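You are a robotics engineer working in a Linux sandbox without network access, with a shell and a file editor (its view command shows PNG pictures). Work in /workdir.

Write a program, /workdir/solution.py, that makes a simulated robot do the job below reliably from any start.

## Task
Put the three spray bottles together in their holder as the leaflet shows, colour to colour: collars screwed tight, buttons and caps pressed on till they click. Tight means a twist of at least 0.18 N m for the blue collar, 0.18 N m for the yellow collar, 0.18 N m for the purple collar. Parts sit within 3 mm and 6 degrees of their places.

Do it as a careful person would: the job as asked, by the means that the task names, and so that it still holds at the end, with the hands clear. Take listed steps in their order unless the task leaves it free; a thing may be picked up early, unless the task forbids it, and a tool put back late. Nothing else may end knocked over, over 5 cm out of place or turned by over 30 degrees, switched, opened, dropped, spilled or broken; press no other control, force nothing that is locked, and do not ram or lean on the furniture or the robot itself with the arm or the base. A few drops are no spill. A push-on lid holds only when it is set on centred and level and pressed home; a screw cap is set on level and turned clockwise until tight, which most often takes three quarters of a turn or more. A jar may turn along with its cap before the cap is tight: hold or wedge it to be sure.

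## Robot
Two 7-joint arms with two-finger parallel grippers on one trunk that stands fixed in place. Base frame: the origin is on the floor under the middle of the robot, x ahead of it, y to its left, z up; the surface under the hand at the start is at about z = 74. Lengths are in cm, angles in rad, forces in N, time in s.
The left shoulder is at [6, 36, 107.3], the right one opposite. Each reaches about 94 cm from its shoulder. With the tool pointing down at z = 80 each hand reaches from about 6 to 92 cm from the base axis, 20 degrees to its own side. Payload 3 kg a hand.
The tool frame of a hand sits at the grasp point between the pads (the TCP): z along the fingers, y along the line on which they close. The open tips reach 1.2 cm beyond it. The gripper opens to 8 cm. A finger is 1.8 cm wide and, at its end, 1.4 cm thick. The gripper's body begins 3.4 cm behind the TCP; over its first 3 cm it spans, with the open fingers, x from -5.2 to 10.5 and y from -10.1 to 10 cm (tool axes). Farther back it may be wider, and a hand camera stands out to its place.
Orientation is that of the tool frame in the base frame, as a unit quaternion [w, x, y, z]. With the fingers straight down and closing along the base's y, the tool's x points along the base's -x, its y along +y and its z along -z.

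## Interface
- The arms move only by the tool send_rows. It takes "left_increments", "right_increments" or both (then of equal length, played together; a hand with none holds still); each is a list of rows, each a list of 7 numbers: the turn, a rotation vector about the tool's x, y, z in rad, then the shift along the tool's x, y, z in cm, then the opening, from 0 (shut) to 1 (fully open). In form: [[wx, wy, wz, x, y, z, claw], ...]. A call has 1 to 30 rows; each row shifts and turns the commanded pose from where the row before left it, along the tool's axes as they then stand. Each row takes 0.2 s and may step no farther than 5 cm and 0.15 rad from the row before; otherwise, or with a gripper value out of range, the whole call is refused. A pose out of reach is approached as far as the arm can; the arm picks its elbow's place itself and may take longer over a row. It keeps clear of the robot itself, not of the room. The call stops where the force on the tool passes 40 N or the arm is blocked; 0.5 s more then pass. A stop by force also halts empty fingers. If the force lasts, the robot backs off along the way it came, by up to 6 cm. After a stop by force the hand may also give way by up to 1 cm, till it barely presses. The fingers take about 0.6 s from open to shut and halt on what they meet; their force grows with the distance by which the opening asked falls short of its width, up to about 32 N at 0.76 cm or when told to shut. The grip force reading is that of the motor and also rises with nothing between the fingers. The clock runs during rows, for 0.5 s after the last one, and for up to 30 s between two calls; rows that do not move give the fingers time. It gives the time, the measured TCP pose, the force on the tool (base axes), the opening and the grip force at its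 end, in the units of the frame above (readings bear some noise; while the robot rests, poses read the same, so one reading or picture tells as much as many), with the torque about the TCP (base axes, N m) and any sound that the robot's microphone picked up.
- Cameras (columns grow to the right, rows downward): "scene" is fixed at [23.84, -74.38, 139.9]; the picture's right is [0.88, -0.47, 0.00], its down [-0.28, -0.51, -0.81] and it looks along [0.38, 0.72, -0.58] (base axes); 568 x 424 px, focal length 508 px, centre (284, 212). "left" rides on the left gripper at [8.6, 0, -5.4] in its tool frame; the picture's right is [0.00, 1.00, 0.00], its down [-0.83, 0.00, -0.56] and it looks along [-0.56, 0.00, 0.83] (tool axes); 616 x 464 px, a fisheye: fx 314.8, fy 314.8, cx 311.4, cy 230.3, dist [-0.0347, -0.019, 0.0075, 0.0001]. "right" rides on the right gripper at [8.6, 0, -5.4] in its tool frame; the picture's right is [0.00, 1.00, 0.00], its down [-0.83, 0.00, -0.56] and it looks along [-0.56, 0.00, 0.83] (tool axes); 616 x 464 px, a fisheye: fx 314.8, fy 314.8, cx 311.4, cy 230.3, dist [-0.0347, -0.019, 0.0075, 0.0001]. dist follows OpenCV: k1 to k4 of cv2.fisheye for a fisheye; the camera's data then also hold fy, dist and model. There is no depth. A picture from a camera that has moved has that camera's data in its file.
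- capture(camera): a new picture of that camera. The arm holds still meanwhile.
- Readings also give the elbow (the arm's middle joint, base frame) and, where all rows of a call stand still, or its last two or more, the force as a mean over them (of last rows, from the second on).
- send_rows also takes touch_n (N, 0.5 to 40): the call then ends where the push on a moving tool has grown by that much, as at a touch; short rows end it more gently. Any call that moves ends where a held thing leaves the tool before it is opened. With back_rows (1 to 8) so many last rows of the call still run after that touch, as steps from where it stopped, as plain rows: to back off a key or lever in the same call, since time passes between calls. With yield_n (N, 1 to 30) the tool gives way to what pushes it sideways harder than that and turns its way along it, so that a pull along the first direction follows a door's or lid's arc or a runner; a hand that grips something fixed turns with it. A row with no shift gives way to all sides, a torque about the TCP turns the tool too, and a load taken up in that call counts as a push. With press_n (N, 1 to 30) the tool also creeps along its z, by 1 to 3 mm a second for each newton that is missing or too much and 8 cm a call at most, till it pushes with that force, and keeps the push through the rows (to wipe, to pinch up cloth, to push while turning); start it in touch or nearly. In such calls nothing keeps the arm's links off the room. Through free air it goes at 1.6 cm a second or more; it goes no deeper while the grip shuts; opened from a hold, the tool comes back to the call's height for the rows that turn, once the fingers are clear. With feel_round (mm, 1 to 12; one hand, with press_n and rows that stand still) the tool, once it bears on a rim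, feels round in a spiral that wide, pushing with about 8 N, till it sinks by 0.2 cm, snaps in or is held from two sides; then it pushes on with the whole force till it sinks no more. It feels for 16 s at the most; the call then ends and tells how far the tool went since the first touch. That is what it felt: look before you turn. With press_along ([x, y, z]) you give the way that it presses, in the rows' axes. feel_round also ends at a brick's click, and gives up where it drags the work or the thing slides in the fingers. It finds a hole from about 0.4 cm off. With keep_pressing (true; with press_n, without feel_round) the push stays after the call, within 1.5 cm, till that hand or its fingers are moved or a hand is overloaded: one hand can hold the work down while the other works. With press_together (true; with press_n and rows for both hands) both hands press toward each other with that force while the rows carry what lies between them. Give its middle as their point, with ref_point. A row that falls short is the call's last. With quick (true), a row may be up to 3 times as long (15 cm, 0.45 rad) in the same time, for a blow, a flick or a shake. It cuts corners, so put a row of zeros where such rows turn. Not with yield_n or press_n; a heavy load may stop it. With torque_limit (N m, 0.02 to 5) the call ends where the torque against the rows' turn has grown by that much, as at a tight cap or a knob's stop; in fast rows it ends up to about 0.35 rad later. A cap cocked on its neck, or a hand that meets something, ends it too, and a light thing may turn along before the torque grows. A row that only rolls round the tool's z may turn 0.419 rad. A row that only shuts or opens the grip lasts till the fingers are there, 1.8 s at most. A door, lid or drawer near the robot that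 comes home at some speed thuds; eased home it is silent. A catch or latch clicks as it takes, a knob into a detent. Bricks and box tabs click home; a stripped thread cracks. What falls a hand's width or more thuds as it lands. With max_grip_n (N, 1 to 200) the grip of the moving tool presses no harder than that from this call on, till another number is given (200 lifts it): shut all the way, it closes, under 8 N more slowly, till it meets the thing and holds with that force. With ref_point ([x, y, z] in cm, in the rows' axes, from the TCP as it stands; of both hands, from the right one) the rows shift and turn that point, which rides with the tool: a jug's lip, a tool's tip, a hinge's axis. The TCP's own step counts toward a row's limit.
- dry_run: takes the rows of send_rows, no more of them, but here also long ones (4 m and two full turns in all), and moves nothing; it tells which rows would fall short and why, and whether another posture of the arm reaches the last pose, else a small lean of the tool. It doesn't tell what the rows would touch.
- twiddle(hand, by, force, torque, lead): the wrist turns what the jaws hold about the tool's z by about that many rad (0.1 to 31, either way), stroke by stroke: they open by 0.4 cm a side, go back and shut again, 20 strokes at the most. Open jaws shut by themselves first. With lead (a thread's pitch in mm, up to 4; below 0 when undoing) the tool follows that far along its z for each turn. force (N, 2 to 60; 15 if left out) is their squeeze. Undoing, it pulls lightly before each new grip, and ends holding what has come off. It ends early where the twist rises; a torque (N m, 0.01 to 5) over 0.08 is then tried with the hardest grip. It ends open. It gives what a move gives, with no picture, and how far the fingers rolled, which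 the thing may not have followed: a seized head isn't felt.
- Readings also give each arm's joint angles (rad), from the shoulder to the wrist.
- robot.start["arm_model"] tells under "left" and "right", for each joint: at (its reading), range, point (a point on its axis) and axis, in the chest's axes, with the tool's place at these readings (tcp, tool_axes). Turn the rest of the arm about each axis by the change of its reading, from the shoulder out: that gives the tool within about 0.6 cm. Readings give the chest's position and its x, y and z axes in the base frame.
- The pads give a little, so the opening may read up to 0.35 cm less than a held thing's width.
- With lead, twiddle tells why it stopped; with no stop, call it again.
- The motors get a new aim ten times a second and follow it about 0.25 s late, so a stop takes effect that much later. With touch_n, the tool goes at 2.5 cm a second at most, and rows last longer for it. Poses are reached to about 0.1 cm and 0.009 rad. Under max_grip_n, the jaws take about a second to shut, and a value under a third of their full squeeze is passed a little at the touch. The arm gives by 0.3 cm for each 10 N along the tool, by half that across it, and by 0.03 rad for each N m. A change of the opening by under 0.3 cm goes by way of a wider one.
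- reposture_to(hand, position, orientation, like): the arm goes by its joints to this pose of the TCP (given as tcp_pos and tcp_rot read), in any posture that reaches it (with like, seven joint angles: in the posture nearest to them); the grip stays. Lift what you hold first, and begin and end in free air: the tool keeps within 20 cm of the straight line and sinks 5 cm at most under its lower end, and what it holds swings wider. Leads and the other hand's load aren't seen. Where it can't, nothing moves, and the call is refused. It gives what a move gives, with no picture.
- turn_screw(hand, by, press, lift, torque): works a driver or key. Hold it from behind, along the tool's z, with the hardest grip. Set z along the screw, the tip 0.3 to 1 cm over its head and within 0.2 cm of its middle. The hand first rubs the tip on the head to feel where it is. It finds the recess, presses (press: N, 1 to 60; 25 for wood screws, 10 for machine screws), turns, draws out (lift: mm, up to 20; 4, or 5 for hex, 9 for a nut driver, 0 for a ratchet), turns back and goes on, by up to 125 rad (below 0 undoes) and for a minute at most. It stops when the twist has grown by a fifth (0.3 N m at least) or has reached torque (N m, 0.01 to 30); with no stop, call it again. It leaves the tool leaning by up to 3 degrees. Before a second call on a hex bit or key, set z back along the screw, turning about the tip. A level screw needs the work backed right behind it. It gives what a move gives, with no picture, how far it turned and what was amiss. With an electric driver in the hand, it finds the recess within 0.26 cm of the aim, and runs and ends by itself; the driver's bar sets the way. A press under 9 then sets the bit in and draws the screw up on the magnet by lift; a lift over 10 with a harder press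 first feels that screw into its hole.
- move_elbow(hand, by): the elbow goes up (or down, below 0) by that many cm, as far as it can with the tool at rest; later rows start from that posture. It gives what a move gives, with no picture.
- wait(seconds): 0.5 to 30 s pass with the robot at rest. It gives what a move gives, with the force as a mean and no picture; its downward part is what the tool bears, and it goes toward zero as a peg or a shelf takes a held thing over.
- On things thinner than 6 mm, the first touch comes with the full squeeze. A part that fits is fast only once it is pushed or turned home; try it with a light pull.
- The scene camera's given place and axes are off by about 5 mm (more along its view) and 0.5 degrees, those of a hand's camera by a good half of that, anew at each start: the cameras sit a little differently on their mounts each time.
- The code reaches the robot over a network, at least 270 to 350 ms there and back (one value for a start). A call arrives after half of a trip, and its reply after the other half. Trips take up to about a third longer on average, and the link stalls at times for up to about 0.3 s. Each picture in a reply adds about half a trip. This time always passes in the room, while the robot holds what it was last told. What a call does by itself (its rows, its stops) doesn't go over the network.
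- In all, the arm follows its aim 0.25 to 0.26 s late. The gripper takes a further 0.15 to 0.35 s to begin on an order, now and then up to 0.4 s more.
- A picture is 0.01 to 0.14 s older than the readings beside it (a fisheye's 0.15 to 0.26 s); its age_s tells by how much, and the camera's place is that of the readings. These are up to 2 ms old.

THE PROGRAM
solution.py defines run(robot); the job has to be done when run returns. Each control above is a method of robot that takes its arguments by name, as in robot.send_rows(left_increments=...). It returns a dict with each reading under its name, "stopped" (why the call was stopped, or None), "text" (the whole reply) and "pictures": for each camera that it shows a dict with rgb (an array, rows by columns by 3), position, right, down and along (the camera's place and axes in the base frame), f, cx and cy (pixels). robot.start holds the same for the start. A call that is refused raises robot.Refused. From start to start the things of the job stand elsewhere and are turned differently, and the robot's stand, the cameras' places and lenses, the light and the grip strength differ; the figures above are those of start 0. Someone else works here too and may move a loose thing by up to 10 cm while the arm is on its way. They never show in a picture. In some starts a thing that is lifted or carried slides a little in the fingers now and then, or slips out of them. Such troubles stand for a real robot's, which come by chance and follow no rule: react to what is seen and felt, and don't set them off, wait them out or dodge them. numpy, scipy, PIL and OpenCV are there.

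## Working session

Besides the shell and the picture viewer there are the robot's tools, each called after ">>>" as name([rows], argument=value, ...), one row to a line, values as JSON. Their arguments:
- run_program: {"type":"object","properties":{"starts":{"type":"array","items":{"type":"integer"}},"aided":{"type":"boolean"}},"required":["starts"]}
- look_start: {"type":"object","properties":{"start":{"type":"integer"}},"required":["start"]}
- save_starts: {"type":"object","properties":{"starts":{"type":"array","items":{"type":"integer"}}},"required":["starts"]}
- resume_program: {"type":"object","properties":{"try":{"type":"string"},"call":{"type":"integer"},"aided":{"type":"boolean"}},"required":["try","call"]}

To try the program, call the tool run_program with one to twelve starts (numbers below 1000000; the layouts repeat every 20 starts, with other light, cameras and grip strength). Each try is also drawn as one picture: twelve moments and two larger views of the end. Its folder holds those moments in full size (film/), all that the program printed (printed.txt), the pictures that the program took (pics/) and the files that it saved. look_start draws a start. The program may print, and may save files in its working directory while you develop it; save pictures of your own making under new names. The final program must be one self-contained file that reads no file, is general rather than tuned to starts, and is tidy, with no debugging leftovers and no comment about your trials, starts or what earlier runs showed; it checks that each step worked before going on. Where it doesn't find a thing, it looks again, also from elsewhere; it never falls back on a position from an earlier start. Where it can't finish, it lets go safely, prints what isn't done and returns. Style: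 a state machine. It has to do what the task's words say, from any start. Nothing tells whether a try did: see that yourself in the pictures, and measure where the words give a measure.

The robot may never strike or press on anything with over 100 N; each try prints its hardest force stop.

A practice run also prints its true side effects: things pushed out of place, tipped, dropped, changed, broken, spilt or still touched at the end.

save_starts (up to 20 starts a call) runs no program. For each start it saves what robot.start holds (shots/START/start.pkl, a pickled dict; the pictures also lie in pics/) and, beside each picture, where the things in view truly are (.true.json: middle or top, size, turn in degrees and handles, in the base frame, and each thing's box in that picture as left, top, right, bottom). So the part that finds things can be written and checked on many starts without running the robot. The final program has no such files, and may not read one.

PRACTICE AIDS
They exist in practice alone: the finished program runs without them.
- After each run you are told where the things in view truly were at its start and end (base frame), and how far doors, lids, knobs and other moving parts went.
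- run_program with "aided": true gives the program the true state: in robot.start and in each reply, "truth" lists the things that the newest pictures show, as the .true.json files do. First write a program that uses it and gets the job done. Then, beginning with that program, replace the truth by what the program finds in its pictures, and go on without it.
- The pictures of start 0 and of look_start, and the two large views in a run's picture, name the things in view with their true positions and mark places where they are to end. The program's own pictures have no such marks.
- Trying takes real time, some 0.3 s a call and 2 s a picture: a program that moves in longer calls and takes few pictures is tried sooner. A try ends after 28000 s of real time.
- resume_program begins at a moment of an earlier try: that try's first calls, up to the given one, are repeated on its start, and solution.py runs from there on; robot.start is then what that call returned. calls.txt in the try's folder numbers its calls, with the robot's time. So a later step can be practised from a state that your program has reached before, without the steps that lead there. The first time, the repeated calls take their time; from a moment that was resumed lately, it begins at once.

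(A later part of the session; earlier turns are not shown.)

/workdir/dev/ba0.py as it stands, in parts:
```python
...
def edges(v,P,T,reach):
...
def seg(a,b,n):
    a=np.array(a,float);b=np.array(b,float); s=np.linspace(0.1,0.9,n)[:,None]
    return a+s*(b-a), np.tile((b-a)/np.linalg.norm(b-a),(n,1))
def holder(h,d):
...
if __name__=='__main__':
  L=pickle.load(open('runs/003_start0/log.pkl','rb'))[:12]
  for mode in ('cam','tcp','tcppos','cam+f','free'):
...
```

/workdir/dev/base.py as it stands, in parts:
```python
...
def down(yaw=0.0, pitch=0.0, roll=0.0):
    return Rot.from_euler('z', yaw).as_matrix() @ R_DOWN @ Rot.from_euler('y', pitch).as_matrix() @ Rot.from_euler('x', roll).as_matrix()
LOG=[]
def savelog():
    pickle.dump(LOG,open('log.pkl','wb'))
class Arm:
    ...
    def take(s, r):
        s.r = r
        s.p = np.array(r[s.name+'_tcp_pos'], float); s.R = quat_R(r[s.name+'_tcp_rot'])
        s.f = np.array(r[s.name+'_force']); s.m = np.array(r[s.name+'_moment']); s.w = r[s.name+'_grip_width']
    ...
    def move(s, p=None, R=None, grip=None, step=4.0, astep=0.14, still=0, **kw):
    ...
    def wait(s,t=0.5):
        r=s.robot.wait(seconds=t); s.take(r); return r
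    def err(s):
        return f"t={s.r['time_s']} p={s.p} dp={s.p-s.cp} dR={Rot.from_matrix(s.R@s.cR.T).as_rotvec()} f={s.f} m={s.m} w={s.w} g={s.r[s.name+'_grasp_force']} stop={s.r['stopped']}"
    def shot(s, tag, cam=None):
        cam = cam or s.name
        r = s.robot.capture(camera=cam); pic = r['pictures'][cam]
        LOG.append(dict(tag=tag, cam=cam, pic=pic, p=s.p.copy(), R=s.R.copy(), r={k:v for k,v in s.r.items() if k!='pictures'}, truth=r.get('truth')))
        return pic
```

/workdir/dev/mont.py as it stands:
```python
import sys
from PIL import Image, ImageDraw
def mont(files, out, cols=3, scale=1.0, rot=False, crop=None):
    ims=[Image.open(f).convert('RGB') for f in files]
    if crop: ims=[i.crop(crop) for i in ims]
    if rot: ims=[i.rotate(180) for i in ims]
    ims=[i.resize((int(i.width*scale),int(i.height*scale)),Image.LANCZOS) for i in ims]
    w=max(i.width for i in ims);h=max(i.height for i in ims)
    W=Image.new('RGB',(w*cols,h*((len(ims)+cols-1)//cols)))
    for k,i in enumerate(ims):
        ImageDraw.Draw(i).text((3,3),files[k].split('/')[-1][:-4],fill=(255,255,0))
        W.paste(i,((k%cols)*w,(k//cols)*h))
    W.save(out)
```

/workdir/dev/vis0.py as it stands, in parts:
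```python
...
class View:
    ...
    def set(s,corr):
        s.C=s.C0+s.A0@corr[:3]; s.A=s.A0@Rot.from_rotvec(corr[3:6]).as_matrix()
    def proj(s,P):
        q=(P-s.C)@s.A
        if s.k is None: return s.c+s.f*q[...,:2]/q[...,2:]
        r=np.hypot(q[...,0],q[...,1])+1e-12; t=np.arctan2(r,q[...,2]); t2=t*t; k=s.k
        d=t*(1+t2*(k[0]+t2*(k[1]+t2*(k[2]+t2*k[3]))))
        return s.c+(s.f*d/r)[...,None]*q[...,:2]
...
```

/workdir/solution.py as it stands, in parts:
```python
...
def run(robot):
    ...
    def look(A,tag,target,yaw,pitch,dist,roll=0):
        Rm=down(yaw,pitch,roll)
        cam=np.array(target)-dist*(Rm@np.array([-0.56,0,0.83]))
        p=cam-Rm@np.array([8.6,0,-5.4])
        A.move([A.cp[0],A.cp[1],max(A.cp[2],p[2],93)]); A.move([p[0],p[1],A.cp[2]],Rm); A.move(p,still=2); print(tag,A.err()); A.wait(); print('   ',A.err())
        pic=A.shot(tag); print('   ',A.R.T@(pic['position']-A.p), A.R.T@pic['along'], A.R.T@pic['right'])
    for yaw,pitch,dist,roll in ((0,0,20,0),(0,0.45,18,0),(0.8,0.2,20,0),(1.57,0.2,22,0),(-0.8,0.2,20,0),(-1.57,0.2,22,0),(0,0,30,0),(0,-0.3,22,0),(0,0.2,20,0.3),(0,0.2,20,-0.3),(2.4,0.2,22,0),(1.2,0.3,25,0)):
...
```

View /tmp/a.png

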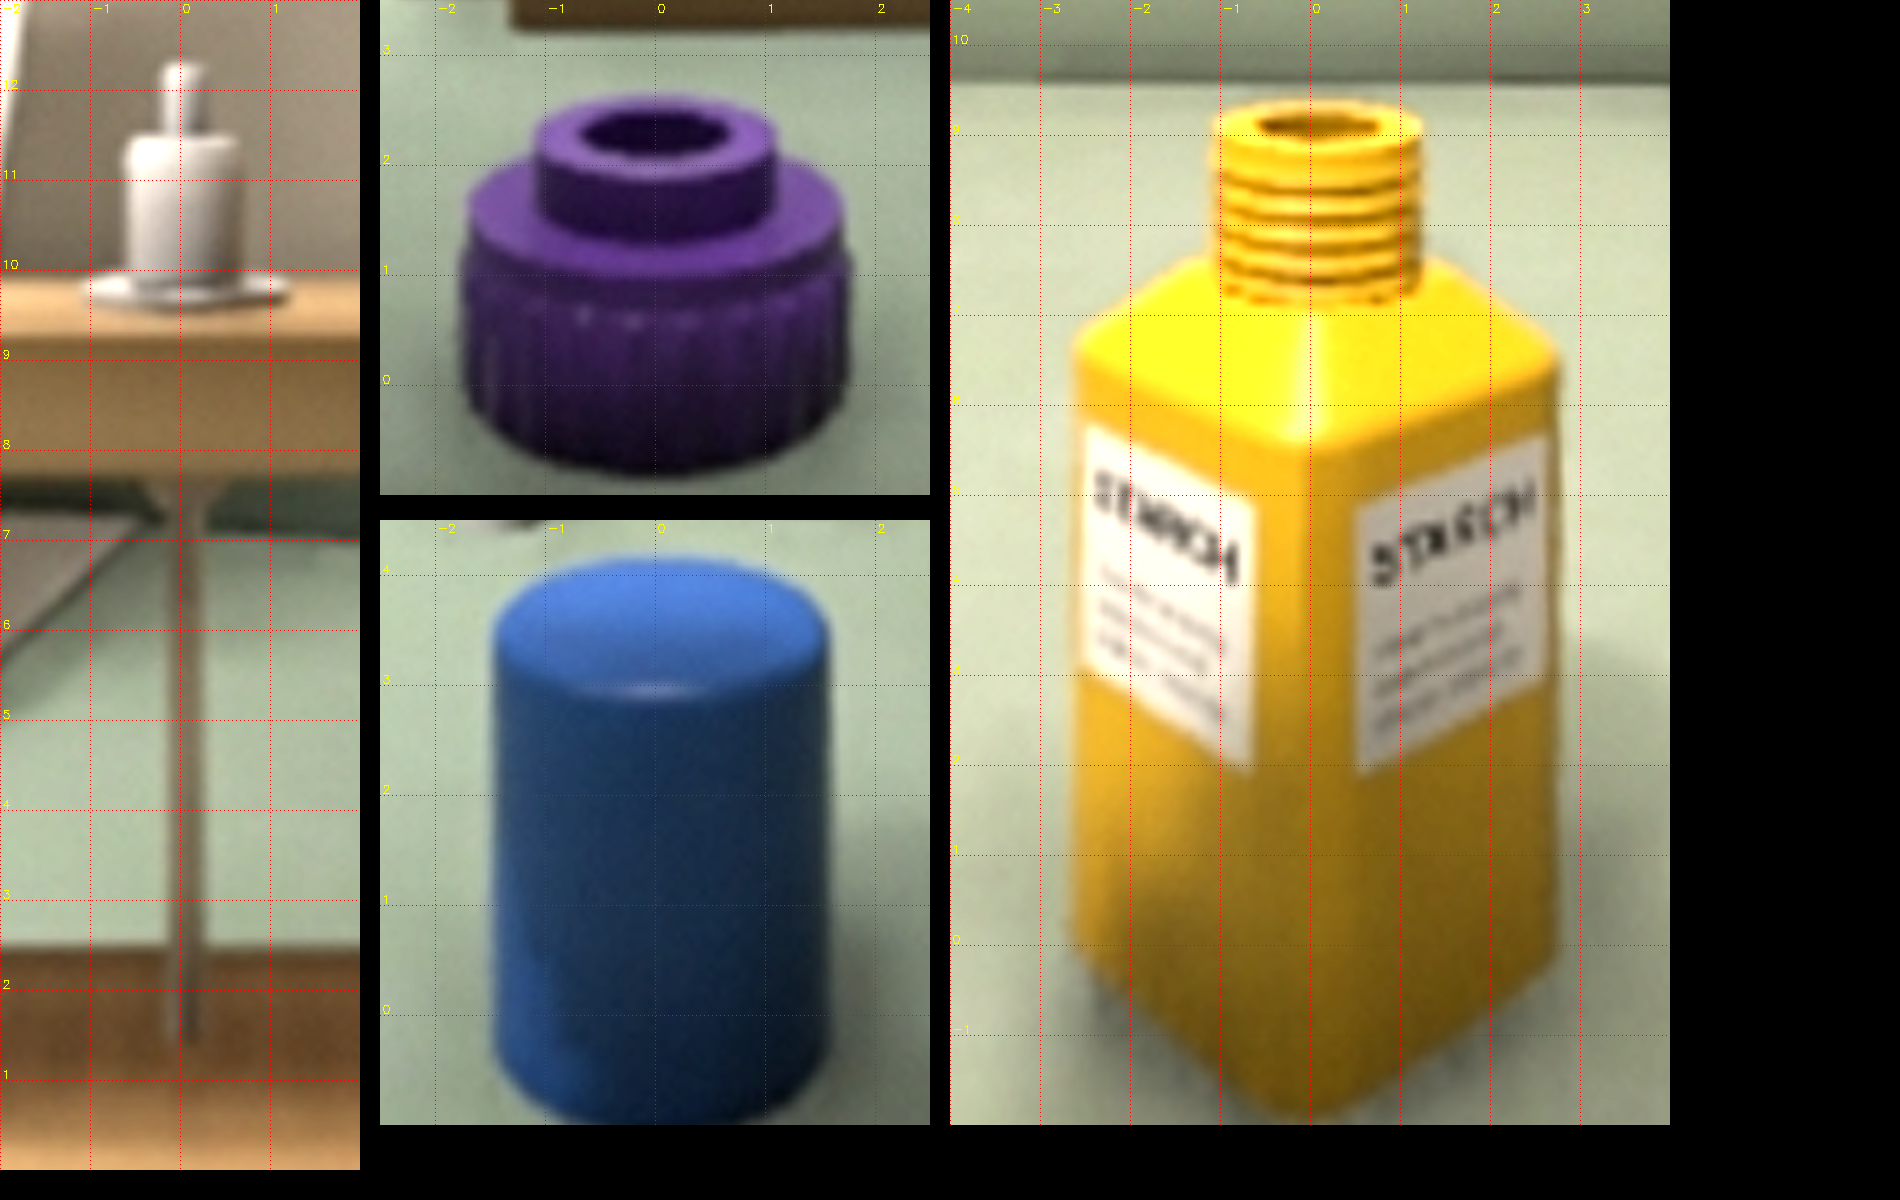

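```bash
cd /workdir && cat > dev/dims.py <<'EOF'
import sys; sys.path.insert(0,'dev')
from ba0 import *
import json
def lathe(cam,circles,limbs,solids,n=36):
    P=[];T=[]
    a=np.arctan2(cam[1],cam[0])+np.arange(n)*2*np.pi/n
    e=np.c_[np.cos(a),np.sin(a),0*a]; t=np.c_[-np.sin(a),np.cos(a),0*a]
    for r,z in circles: P.append(r*e+[0,0,z]);T.append(t)
    for r,z0,z1 in limbs:
        for sg in(-1,1):
            b=a[0]+sg*np.arccos(min(1,r/np.hypot(*cam[:2])))
            p,tt=seg((r*np.cos(b),r*np.sin(b),z0),(r*np.cos(b),r*np.sin(b),z1),6);P.append(p);T.append(tt)
    P=np.vstack(P);T=np.vstack(T)
    d=cam-P;d/=np.linalg.norm(d,axis=1)[:,None]
    Q=P[:,None]+d[:,None]*np.geomspace(0.05,8,50)[None,:,None]
    r=np.hypot(Q[...,0],Q[...,1]);z=Q[...,2];vis=np.ones(len(P),bool)
    for ri,ro,z0,z1 in solids: vis&=~((r>ri+0.01)&(r<ro-0.01)&(z>z0+0.01)&(z<z1-0.01)).any(1)
    return P,T,vis
def fit(V,model,x,name,crop=60,bright=1.5):
    for reach in (4,3,2,2):
        E=[]
        for v in V:
            P,T,vis=model(v,x); e=edges(v,P,T,reach); E.append((e[0],e[1],e[2]&vis,e[3]))
        x0=x.copy()
        def res(x):
            return np.concatenate([((v.proj(model(v,x)[0])-e[0])*e[1]).sum(1)[e[2]] for v,e in zip(V,E)]+[(x-x0)*1])
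        x=least_squares(res,x,loss='cauchy',f_scale=0.4).x
    print(name,x,1.48*np.median(abs(res(x))))
    out=[]
    for v,e in zip(V,E):
        P,T,vis=model(v,x); uv=v.proj(P); c=uv.mean(0).astype(int); s=360/(2*crop)
        M=np.array([[s,0,-(c[0]-crop)*s],[0,s,-(c[1]-crop)*s]])
        im=cv2.warpAffine(np.clip(v.rgb*bright,0,255).astype(np.uint8),M,(360,360),flags=cv2.INTER_CUBIC)
        for p in uv[vis]: cv2.circle(im,tuple((M@np.r_[p,1]*16).astype(int).tolist()),20,(255,0,0),-1,cv2.LINE_AA,4)
        out.append(im[::-1,::-1])
    while len(out)<5: out.append(out[0]*0)
    return np.hstack(out[:5])
L=pickle.load(open('runs/003_start0/log.pkl','rb'))
corr=np.array([0.089,0.126,-0.875,-0.002,0.003,0])
VV=lambda tag:[View(l['pic'],corr) for l in L if l['tag']==tag]
def collar(v,x):
    o=np.r_[x[:2],74]; rs,hs,rr,hr,rh,rb=x[2:]
    P,T,vis=lathe(v.C-o,[(rs,hs),(rr,hr),(rh,hr),(rb,0)],[(rr,hs,hr),(rb,0,1.3)],[(rh,rs,0,hs),(rh,rr,0,hr)]); return P+o,T,vis
def cap(v,x):
    o=np.r_[x[:2],74]; r,h,rt=x[2:]
    P,T,vis=lathe(v.C-o,[(rt,h),(r,0)],[(r,0,h)],[(-1,r,0,h-0.1)]); return P+o,T,vis
def pump(v,x):
    rf,hf,rb,hb,rs,hs=x[6:]; o3=[]
    for k in range(3):
        o=np.r_[x[2*k:2*k+2],83.7]
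        P,T,vis=lathe(v.C-o,[(rf,hf),(rb,hb),(rs,hs)],[(rb,hf,hb),(rs,hb,hs)],[(-1,rf,0,hf),(-1,rb,0,hb),(-1,rs,0,hs)],24); o3.append((P+o,T,vis))
    return [np.concatenate([o[i] for o in o3]) for i in range(3)]
def bottle(v,x):
    v.set(x[10:16]); o=np.r_[x[:2],74]; R=Rot.from_rotvec([0,0,x[2]]).as_matrix(); cam=R.T@(v.C-o)
    rn,hn,rh,lw,l0,l1,rc=x[3:10]; w=2.1
    P,T,vis=lathe(cam,[(rn,hn),(rh,hn)],[],[(rh,rn,7,hn)]); P=[P];T=[T];vis=[vis]
    for k in range(4):
        Q=Rot.from_rotvec([0,0,k*np.pi/2]).as_matrix(); c=Q.T@cam
        for a,b in (((w,-lw,l0),(w,lw,l0)),((w,-lw,l1),(w,lw,l1)),((w,-lw,l0),(w,-lw,l1)),((w,lw,l0),(w,lw,l1)),((w,-lw,0),(w,lw,0))):
            p,t=seg(a,b,6);P.append(p@Q.T);T.append(t@Q.T);vis.append(np.full(6,c[0]>w+3))
        cc=np.array([w-rc,w-rc]); d=c[:2]-cc
        for sg in (-1,1):
            b=(np.arctan2(d[1],d[0])+sg*np.arccos(min(1,rc/np.hypot(*d))))%(2*np.pi); q=cc+rc*np.array([np.cos(b),np.sin(b)])
            p,t=seg(np.r_[q,0],np.r_[q,6.5],8);P.append(p@Q.T);T.append(t@Q.T);vis.append(np.full(8,b<np.pi/2))
    return np.vstack(P)@R.T+o,np.vstack(T)@R.T,np.concatenate(vis)
o=[fit(VV('collar'),collar,np.array([43.1,3.7,1.7,1.6,1.1,2.28,0.7,1.75]),'collar'),
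np.hstack([fit(VV('cap'),cap,np.array([50.4,-30.2,1.53,3.66,1.5]),'cap')[:,:1080],fit(VV('button'),cap,np.array([43.8,-11.8,.75,1.5,.75]),'button',30)[:,:720]]),
fit(VV('stand'),pump,np.array([71.9,-32.8,73.6,-38.1,75.2,-43.3,1.15,0.12,0.65,1.75,0.25,2.6]),'pump',40,1.2),
fit([View(l['pic']) for l in L if l['tag']=='bottle'],bottle,np.r_[58.6,29.8,np.radians(132),1.15,9.2,0.7,1.5,2.9,5.9,0.6,np.zeros(6)],'bottle',80,1.1)]
Image.fromarray(np.vstack(o)).save('/tmp/a.png')
EOF
python3 dev/dims.py
```

```text
collar [43.176  3.684  1.714  1.639  1.13   2.245  0.691  1.752] 0.5155542050701567
cap [ 50.367 -30.271   1.539   3.602   1.479] 0.3904481148674295
button [ 43.79  -11.809   0.753   1.407   0.734] 0.19211484256145148
pump [ 71.922 -32.833  73.569 -38.084  75.228 -43.329   1.152   0.159   0.605   1.715   0.213   2.524] 0.599919858379261
bottle [58.541 29.819  2.304  1.112  8.994  0.69   1.41   3.218  5.933  0.775  0.06   0.009  0.402  0.004  0.002 -0.006] 0.2728392446146798
```

View /tmp/a.png

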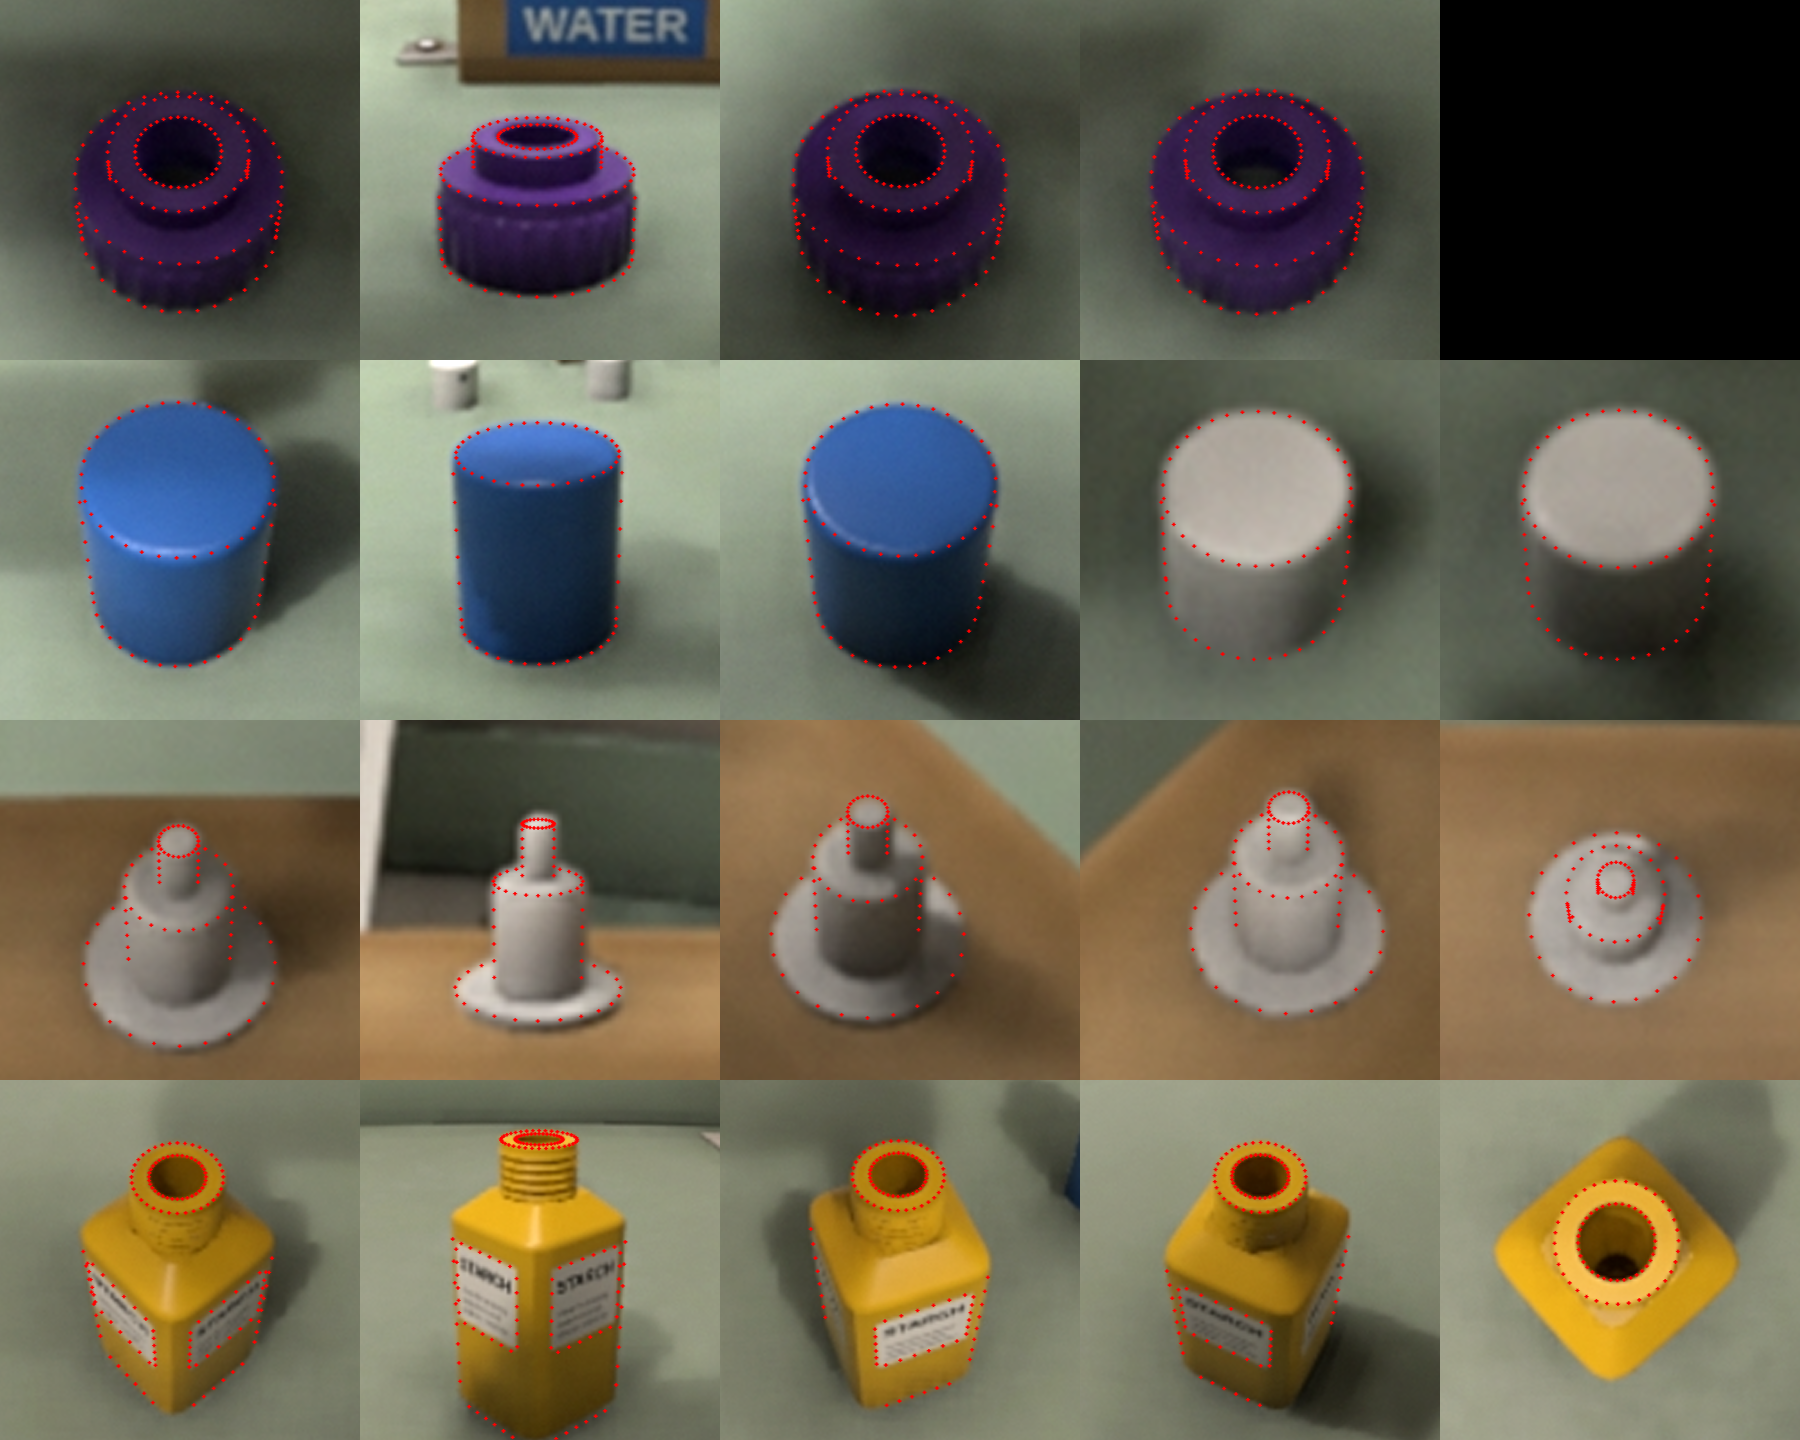

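```bash
cd /workdir && cat > /tmp/t.py <<'EOF'
import sys; sys.path.insert(0,'dev')
from ba0 import *
L=pickle.load(open('runs/003_start0/log.pkl','rb'))[:12]
V=[View(l['pic']) for l in L]
corr=np.array([0.089,0.126,-0.875,-0.002,0.003,0])
h=np.array([58.804,-7.025,77.18,0]); d=[8.5,4.335,6.0,2.495,3.8]
P,T=holder(h,d)
D=[];O=[]
for v,l in zip(V,L):
    x=np.zeros(6); v.set(corr); C=v.C.copy(); A=v.A.copy()
    for reach in (4,2,2):
        e=edges(v,P,T,reach)
        def res(x):
            v.C=C+x[:3]; v.A=Rot.from_rotvec(x[3:]).as_matrix()@A
            return np.r_[((v.proj(P)-e[0])*e[1]).sum(1)[e[2]],x[3:]*1500]
        x=least_squares(res,x,loss='cauchy',f_scale=0.4).x; res(x)
    dd=l['p']+l['R']@np.array([8.55,0,-5.36])-v.C0
    print(x,dd, 1.48*np.median(abs(res(x)))); D.append(dd);O.append(x[:3])
D=np.array(D);O=np.array(O)
print(D.std(0),O.std(0),(O-D).std(0),(O-D/2).std(0))
L=pickle.load(open('runs/003_start0/log.pkl','rb'))
for l in L: print(l['cam'], l['p']+l['R']@np.array([8.6,0,-5.38])-l['pic']['position'], end=';')
EOF
python3 /tmp/t.py
cat dev/base.py > solution.py; cat >> solution.py <<'EOF'
def servo(A,p,R=None,n=2):
    p=np.array(p,float); R=A.cR if R is None else R
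    A.move(p,R,still=1)
    for i in range(n):
        A.move(A.cp+p-A.p, R@A.R.T@A.cR, still=1); print('   servo',A.p-p, Rot.from_matrix(A.R@R.T).as_rotvec())
def find(r,name):
    return [t for t in r['truth'] if t['name']==name]
def say(A,tag):
    extra=[l for l in A.r['text'].split('\n') if not l.startswith(('time_s','left_','right_','chest','left joints','right joints'))]
    print(tag,A.err(),extra)
def run(robot):
    R = Arm(robot,'right'); L = Arm(robot,'left')
    T=robot.start
    R.move([50,-35,102])
    b=find(T,'blue bottle')[0]; yaw=np.radians((b['yaw']+45)%90-45); c=b['centre']
    L.move([c[0],c[1],92],down(yaw)); servo(L,[c[0],c[1],86]); L.shot('bottle_pre')
    servo(L,[c[0],c[1],80.2],n=1); L.move(grip=0,still=4); say(L,'grip'); L.shot('bottle_grip')
    L.move([c[0],c[1],92]); say(L,'lift'); L.shot('bottle_held')
    L.move([58.8,1.475,92],down(0)); servo(L,[58.8,1.475,84.2],down(0)); L.shot('bottle_over')
    L.move(L.cp+[0,0,-4.5],step=0.5,touch_n=6); say(L,'in'); L.wait(); say(L,'in')
    L.move(grip=0.8,still=4); say(L,'open'); L.move(L.cp+[0,0,7]); L.shot('bottle_done'); print(find(LOG[-1],'blue bottle'))
    L.move([55,30,100])
    p=find(T,'spray pump')[0]['centre']
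    R.move([p[0],p[1],95],down(0.3),grip=0.4); servo(R,[p[0],p[1],89]); R.shot('pump_pre')
    servo(R,[p[0],p[1],85.3],n=1); R.move(grip=0,still=4); say(R,'grip'); R.shot('pump_grip')
    R.move([p[0],p[1],97],step=2); say(R,'lift'); R.shot('pump_held')
    R.move([58.8,1.475,97],down(0)); servo(R,[58.8,1.475,94.5],down(0)); R.shot('pump_over')
    servo(R,[58.8,1.475,88.5],down(0));R.shot('pump_over')
    R.move(R.cp+[0,0,-4.5],step=0.5,touch_n=4); say(R,'in'); R.wait(); say(R,'in')
    R.move(grip=0.5,still=4); say(R,'open'); R.move(R.cp+[0,0,4]); R.shot('pump_done'); print(find(LOG[-1],'spray pump'))
    R.move([55,-30,100])
    c=find(T,'blue collar')[0]['centre']
    L.move([c[0],c[1],98],down(-1.57),grip=0.65); servo(L,[c[0],c[1],82]); L.shot('collar_pre')
    servo(L,[c[0],c[1],75.5],n=1); L.move(grip=0,still=4); say(L,'grip'); L.shot('collar_grip')
    L.move([c[0],c[1],92]); say(L,'lift'); L.shot('collar_held')
    L.move([58.8,1.475,92],down(0)); servo(L,[58.8,1.475,88.5],down(0)); L.shot('collar_over')
    L.move(L.cp+[0,0,-5],step=0.5,touch_n=4); say(L,'in'); L.wait(); say(L,'in'); L.shot('collar_on')
    savelog()
    for i in range(3):
        r=robot.twiddle(hand='left',by=6.3,force=20,torque=0.25,lead=3); L.take(r); say(L,'twiddle'); L.shot('collar_tw'); print(find(LOG[-1],'blue collar'))
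    savelog()
EOF
```

```text
[-0.028  0.002  0.04   0.    -0.    -0.   ] [-0.02  0.    0.02] 0.26016612636606634
[-0.001  0.011  0.012 -0.     0.    -0.001] [-0.037  0.014 -0.017] 0.1408615796767215
[-0.008 -0.013  0.01  -0.    -0.     0.   ] [-0.005  0.023  0.005] 0.16053775836893322
[ 0.012  0.013  0.007 -0.    -0.    -0.   ] [-0.025  0.044 -0.01 ] 0.2327911441718169
[ 0.01   0.     0.022  0.    -0.    -0.001] [-0.039 -0.02   0.027] 0.1418213032195551
[-0.008 -0.009 -0.03   0.    -0.     0.   ] [-0.049 -0.003 -0.02 ] 0.22643100279253842
[-0.008  0.059  0.055  0.    -0.    -0.002] [0.001 0.04  0.027] 0.1893829346492379
[-0.028  0.025  0.023  0.    -0.    -0.   ] [-0.025  0.018  0.002] 0.20744187606764877
[-0.004  0.012 -0.004 -0.     0.    -0.001] [-0.028  0.035 -0.006] 0.1945197520748738
[ 0.02  -0.008  0.023 -0.    -0.     0.   ] [ 0.003 -0.015 -0.006] 0.1579566631970977
[-0.016 -0.004  0.015 -0.    -0.    -0.001] [-0.085  0.034 -0.001] 0.15913910868975759
[ 0.002 -0.011  0.027 -0.    -0.    -0.   ] [-0.037  0.045  0.013] 0.14290116516927948
[0.023 0.022 0.015] [0.014 0.019 0.02 ] [0.024 0.024 0.013] [0.016 0.019 0.015]
right [-0.07  0.    0.04];right [-0.073  0.014  0.023];right [-0.036 -0.01   0.035];right [-0.025 -0.001  0.02 ];right [-0.071  0.013  0.056];right [-0.049  0.042  0.01 ];right [-0.049  0.04   0.047];right [-0.078  0.018  0.007];right [-0.073  0.041  0.022];right [-0.042 -0.021  0.023];right [-0.052  0.004  0.028];right [-0.052  0.006  0.047];right [-0.068  0.024  0.002];right [-0.087  0.044 -0.002];right [-0.073  0.016  0.035];right [-0.063  0.045  0.03 ];right [-0.067  0.044  0.029];right [-0.065  0.025  0.006];right [-0.02   0.004  0.024];right [-0.079  0.016  0.047];right [-0.045  0.015  0.009];right [-0.05  -0.017  0.031];right [-0.068  0.002 -0.01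 ];right [-0.041  0.01   0.039];right [-0.073  0.056  0.036];right [-0.027 -0.011  0.034];left [0.02 0.01 0.  ];left [0.035 0.014 0.013];left [ 0.012 -0.016  0.006];left [ 0.016  0.041 -0.005];left [-0.008  0.015 -0.03 ];left [-0.08  -0.011  0.004];left [ 0.012 -0.001  0.004];left [ 0.012 -0.001  0.004];left [ 0.012 -0.001  0.004];
```

>>> run_program(starts=[0], aided=true)

```text
start 0: the program ran to its end; ended at 162 s after 74 calls; force stops 0; side effects: none; picture: runs/004_start0/film.png
truly, at the start (base frame, cm): blue bottle middle [52.2, 20.0, 78.6], turned 66.0 degrees; spray pump middle [71.9, -32.8, 80.9], turned -73.0 degrees; yellow bottle middle [58.6, 29.8, 78.6], turned 132.0 degrees; spray pump middle [73.6, -38.1, 80.9], turned -73.0 degrees; purple bottle middle [43.8, 25.2, 78.6], turned 65.0 degrees; spray pump middle [75.2, -43.3, 80.9], turned -73.0 degrees; blue collar middle [70.6, -2.6, 75.1], turned 99.0 degrees; spray button middle [64.0, -32.3, 74.7], turned 20.0 degrees; blue cap middle [50.4, -30.2, 75.8], turned -54.0 degrees; yellow collar middle [64.8, 4.1, 75.1], turned -8.0 degrees; spray button middle [63.1, -27.4, 74.7], turned -64.0 degrees; yellow cap middle [67.8, -12.7, 75.8], turned 120.0 degrees; purple collar middle [43.1, 3.7, 75.1], turned 144.0 degrees; spray button middle [43.8, -11.8, 74.7], turned 168.0 degrees; purple cap middle [78.6, -22.8, 75.8], turned -3.0 degrees; pump stand middle [73.6, -38.1, 78.8], turned -73.0 degrees
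truly, at the end (base frame, cm): blue bottle middle [58.8, 1.5, 79.4], turned 90.0 degrees; spray pump middle [58.8, 1.5, 81.2], turned -90.0 degrees; yellow bottle middle [58.6, 29.8, 78.6], turned 132.0 degrees; spray pump middle [73.6, -38.1, 80.9], turned -73.0 degrees; purple bottle middle [43.8, 25.2, 78.6], turned 65.0 degrees; spray pump middle [75.2, -43.3, 80.9], turned -73.0 degrees; blue collar middle [58.8, 1.5, 83.9], turned 176.0 degrees; spray button middle [64.0, -32.3, 74.7], turned 20.0 degrees; blue cap middle [50.4, -30.2, 75.8], turned -54.0 degrees; yellow collar middle [64.8, 4.1, 75.1], turned -8.0 degrees; spray button middle [63.1, -27.4, 74.7], turned -64.0 degrees; yellow cap middle [67.8, -12.7, 75.8], turned 120.0 degrees; purple collar middle [43.1, 3.7, 75.1], turned 144.0 degrees; spray button middle [43.8, -11.8, 74.7], turned 168.0 degrees; purple cap middle [78.6, -22.8, 75.8], turned -3.0 degrees; pump stand middle [73.6, -38.0, 78.8], turned -73.0 degrees
ot_top_z': [75.8, 86.6]}, {'name': 'spray pump', 'centre': [73.6, -38.1, 80.9], 'size': [2.3, 2.3, 10.8], 'yaw': -73.0, 'tilt': 0, 'foot_top_z': [75.5, 86.3]}, {'name': 'spray pump', 'centre': [75.2, -43.3, 80.9], 'size': [2.3, 2.3, 10.8], 'yaw': -73.0, 'tilt': 0, 'foot_top_z': [75.5, 86.3]}]
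   servo [ 0.14  0.07 -0.11] [0.004 0.004 0.002]
   servo [0.08 0.   0.03] [-0.003 -0.006  0.002]
   servo [-0.01  0.01 -0.03] [-0.004  0.001 -0.005]
grip t=81.0 p=[70.71 -2.66 75.49] dp=[-0.47 -0.12  0.06] dR=[-0.001 -0.001 -0.001] f=[-1.4  0.4  0.5] m=[0.01 0.03 0.  ] w=3.39 g=32.0 stop=None []
lift t=83.4 p=[70.38 -2.14 92.08] dp=[-0.22  0.46  0.08] dR=[-0.001 -0.001 -0.001] f=[-0.5  0.   0.2] m=[0.   0.02 0.  ] w=3.39 g=32.5 stop=None []
   servo [-0.05   0.015 -0.07 ] [-0.002  0.     0.002]
   servo [-0.04   0.035  0.05 ] [-0.002  0.     0.002]
in t=94.2 p=[58.85  1.41 84.86] dp=[0. 0. 0.] dR=[0. 0. 0.] f=[0.  0.3 0.1] m=[ 0.05 -0.05  0.01] w=3.39 g=31.9 stop=stopped in row 9 (left hand): the force on the tool changed by as much as was asked; the commanded pose now lies on the row's line, as far along as the tool got ["stopped in row 9 (left hand): the force on the tool changed by as much as was asked; the commanded pose now lies on the row's line, as far along as the tool got"]
in t=95.5 p=[58.85  1.41 84.86] dp=[0. 0. 0.] dR=[0. 0. 0.] f=[-0.2  0.3  0.6] m=[ 0.01 -0.05  0.01] w=3.39 g=31.9 stop=None []
twiddle t=116.4 p=[58.73  1.51 84.59] dp=[-0.12  0.1  -0.27] dR=[0.    0.006 3.12 ] f=[ 0.4 -0.7  0.1] m=[ 0.03  0.01 -0.02] w=5.19 g=0.0 stop=None ['fingers rolled: 6.301', 'strokes: 3']
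[{'name': 'blue collar', 'centre': [58.8, 1.5, 84.2], 'size': [3.5, 3.5, 2.3], 'yaw': -170.0, 'tilt': 0, 'foot_top_z': [83.1, 85.4]}]
twiddle t=146.8 p=[58.74  1.52 84.38] dp=[-0.11  0.11 -0.48] dR=[ 0.006 -0.003  3.106] f=[0.7 0.5 0.3] m=[ 0.    0.   -0.01] w=5.15 g=0.1 stop=None ['fingers rolled: 6.301', 'strokes: 3']
[{'name': 'blue collar', 'centre': [58.8, 1.5, 83.9], 'size': [3.5, 3.5, 2.3], 'yaw': -169.0, 'tilt': 0, 'foot_top_z': [82.8, 85.1]}]
twiddle t=161.2 p=[58.72  1.52 84.37] dp=[-0.13  0.11 -0.49] dR=[ 0.001 -0.003  2.755] f=[-0.2  0.   0. ] m=[ 0.02 -0.01 -0.02] w=5.16 g=0.1 stop=the twist at the wrist rose to the torque asked for ['fingers rolled: 0.209', 'strokes: 2', 'stopped: the twist at the wrist rose to the torque asked for']
[{'name': 'blue collar', 'centre': [58.8, 1.5, 83.9], 'size': [3.5, 3.5, 2.3], 'yaw': 176.0, 'tilt': 0, 'foot_top_z': [82.8, 85.1]}]
```

```bash
cd /workdir; cut -c1-210 runs/004_start0/printed.txt | head -42; python3 -c "
import sys,glob; sys.path.insert(0,'dev')
from mont import mont
f=sorted(glob.glob('runs/004_start0/pics/*.png'))[3:]
print(len(f))
mont(f,'/tmp/a.png',rot=True,cols=5,scale=1.2,crop=(158,130,458,430))
"
```

```text
   servo [ 0.04  0.02 -0.15] [ 0.     0.002 -0.   ]
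   servo [ 0.01 -0.09 -0.03] [ 0.     0.002 -0.   ]
   servo [-0.01  0.03 -0.06] [-0.002  0.    -0.001]
grip t=12.8 p=[52.18 20.03 80.14] dp=[0.05 0.02 0.08] dR=[-0.002  0.002 -0.001] f=[-0.9 -0.4  1.2] m=[-0.01  0.01  0.02] w=4.14 g=31.5 stop=None []
lift t=14.7 p=[51.91 20.13 92.08] dp=[-0.29  0.13  0.08] dR=[-0.001  0.004 -0.001] f=[-0.1  0.6 -0.9] m=[0.01 0.05 0.01] w=4.14 g=31.6 stop=None []
   servo [ 0.05  -0.075 -0.04 ] [0. 0. 0.]
   servo [-0.08   0.005  0.06 ] [0. 0. 0.]
in t=24.0 p=[58.71  1.47 80.93] dp=[0. 0. 0.] dR=[0. 0. 0.] f=[-0.3 -1.2  0.3] m=[ 0.01 -0.04 -0.03] w=4.14 g=31.0 stop=stopped in row 8 (left hand): the force on the tool changed by as much as was asked; the c
in t=25.4 p=[58.72  1.49 80.94] dp=[0.01 0.02 0.01] dR=[0. 0. 0.] f=[ 0.3 -0.6  0.5] m=[-0.01 -0.01  0.  ] w=4.14 g=31.5 stop=None []
open t=27.4 p=[58.72  1.49 80.93] dp=[0.01 0.02 0.  ] dR=[0. 0. 0.] f=[-0.4 -0.6 -0.8] m=[ 0.01 -0.01  0.03] w=6.34 g=0.0 stop=None []
[{'name': 'blue bottle', 'centre': [58.7, 1.5, 79.4], 'size': [4.2, 4.2, 9.2], 'yaw': 90.0, 'tilt': 0, 'foot_top_z': [74.8, 84.0]}]
   servo [0.   0.03 0.03] [-0.002  0.002  0.003]
   servo [0.   0.03 0.04] [-0.002  0.002  0.003]
   servo [ 0.01  0.   -0.01] [ 0.002 -0.002 -0.003]
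grip t=43.1 p=[ 71.92 -32.8   85.31] dp=[-0.08  0.17  0.01] dR=[ 0. -0.  0.] f=[-0.4 -0.5  0.8] m=[-0.01  0.01 -0.02] w=1.22 g=32.1 stop=None []
lift t=45.6 p=[ 71.89 -32.58  96.96] dp=[-0.01  0.22 -0.04] dR=[ 0. -0.  0.] f=[-0.9 -1.1 -1.3] m=[0.03 0.   0.01] w=1.22 g=31.8 stop=None []
   servo [-0.05   0.025  0.04 ] [0.    0.002 0.   ]
   servo [ 0.05  -0.025  0.04 ] [0.    0.002 0.   ]
   servo [0.04  0.045 0.01 ] [0.    0.002 0.   ]
   servo [ 0.03   0.015 -0.09 ] [0.    0.002 0.   ]
in t=60.1 p=[58.84  1.53 85.6 ] dp=[0. 0. 0.] dR=[0. 0. 0.] f=[ 0.   0.5 -0.5] m=[-0.04 -0.03  0.01] w=1.22 g=31.0 stop=stopped in row 7 (right hand): the force on the tool changed by as much as was asked; the 
in t=61.4 p=[58.85  1.53 85.6 ] dp=[0.01 0.   0.  ] dR=[0. 0. 0.] f=[-0.3 -0.5  0.3] m=[-0.02  0.    0.01] w=1.22 g=32.1 stop=None []
open t=63.7 p=[58.84  1.53 85.6 ] dp=[0. 0. 0.] dR=[-0.004 -0.008  0.   ] f=[ 0.  -0.5 -0.5] m=[-0.04 -0.02 -0.02] w=4.0 g=0.2 stop=None []
[{'name': 'spray pump', 'centre': [58.8, 1.5, 81.2], 'size': [2.3, 2.3, 10.8], 'yaw': -89.0, 'tilt': 0, 'foot_top_z': [75.8, 86.6]}, {'name': 'spray pump', 'centre': [73.6, -38.1, 80.9], 'size': [2.3, 2.3, 10.8
   servo [ 0.14  0.07 -0.11] [0.004 0.004 0.002]
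   servo [0.08 0.   0.03] [-0.003 -0.006  0.002]
   servo [-0.01  0.01 -0.03] [-0.004  0.001 -0.005]
grip t=81.0 p=[70.71 -2.66 75.49] dp=[-0.47 -0.12  0.06] dR=[-0.001 -0.001 -0.001] f=[-1.4  0.4  0.5] m=[0.01 0.03 0.  ] w=3.39 g=32.0 stop=None []
lift t=83.4 p=[70.38 -2.14 92.08] dp=[-0.22  0.46  0.08] dR=[-0.001 -0.001 -0.001] f=[-0.5  0.   0.2] m=[0.   0.02 0.  ] w=3.39 g=32.5 stop=None []
   servo [-0.05   0.015 -0.07 ] [-0.002  0.     0.002]
   servo [-0.04   0.035  0.05 ] [-0.002  0.     0.002]
in t=94.2 p=[58.85  1.41 84.86] dp=[0. 0. 0.] dR=[0. 0. 0.] f=[0.  0.3 0.1] m=[ 0.05 -0.05  0.01] w=3.39 g=31.9 stop=stopped in row 9 (left hand): the force on the tool changed by as much as was asked; the comm
in t=95.5 p=[58.85  1.41 84.86] dp=[0. 0. 0.] dR=[0. 0. 0.] f=[-0.2  0.3  0.6] m=[ 0.01 -0.05  0.01] w=3.39 g=31.9 stop=None []
twiddle t=116.4 p=[58.73  1.51 84.59] dp=[-0.12  0.1  -0.27] dR=[0.    0.006 3.12 ] f=[ 0.4 -0.7  0.1] m=[ 0.03  0.01 -0.02] w=5.19 g=0.0 stop=None ['fingers rolled: 6.301', 'strokes: 3']
[{'name': 'blue collar', 'centre': [58.8, 1.5, 84.2], 'size': [3.5, 3.5, 2.3], 'yaw': -170.0, 'tilt': 0, 'foot_top_z': [83.1, 85.4]}]
twiddle t=146.8 p=[58.74  1.52 84.38] dp=[-0.11  0.11 -0.48] dR=[ 0.006 -0.003  3.106] f=[0.7 0.5 0.3] m=[ 0.    0.   -0.01] w=5.15 g=0.1 stop=None ['fingers rolled: 6.301', 'strokes: 3']
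[{'name': 'blue collar', 'centre': [58.8, 1.5, 83.9], 'size': [3.5, 3.5, 2.3], 'yaw': -169.0, 'tilt': 0, 'foot_top_z': [82.8, 85.1]}]
twiddle t=161.2 p=[58.72  1.52 84.37] dp=[-0.13  0.11 -0.49] dR=[ 0.001 -0.003  2.755] f=[-0.2  0.   0. ] m=[ 0.02 -0.01 -0.02] w=5.16 g=0.1 stop=the twist at the wrist rose to the torque asked for ['fingers ro
[{'name': 'blue collar', 'centre': [58.8, 1.5, 83.9], 'size': [3.5, 3.5, 2.3], 'yaw': 176.0, 'tilt': 0, 'foot_top_z': [82.8, 85.1]}]
19
```

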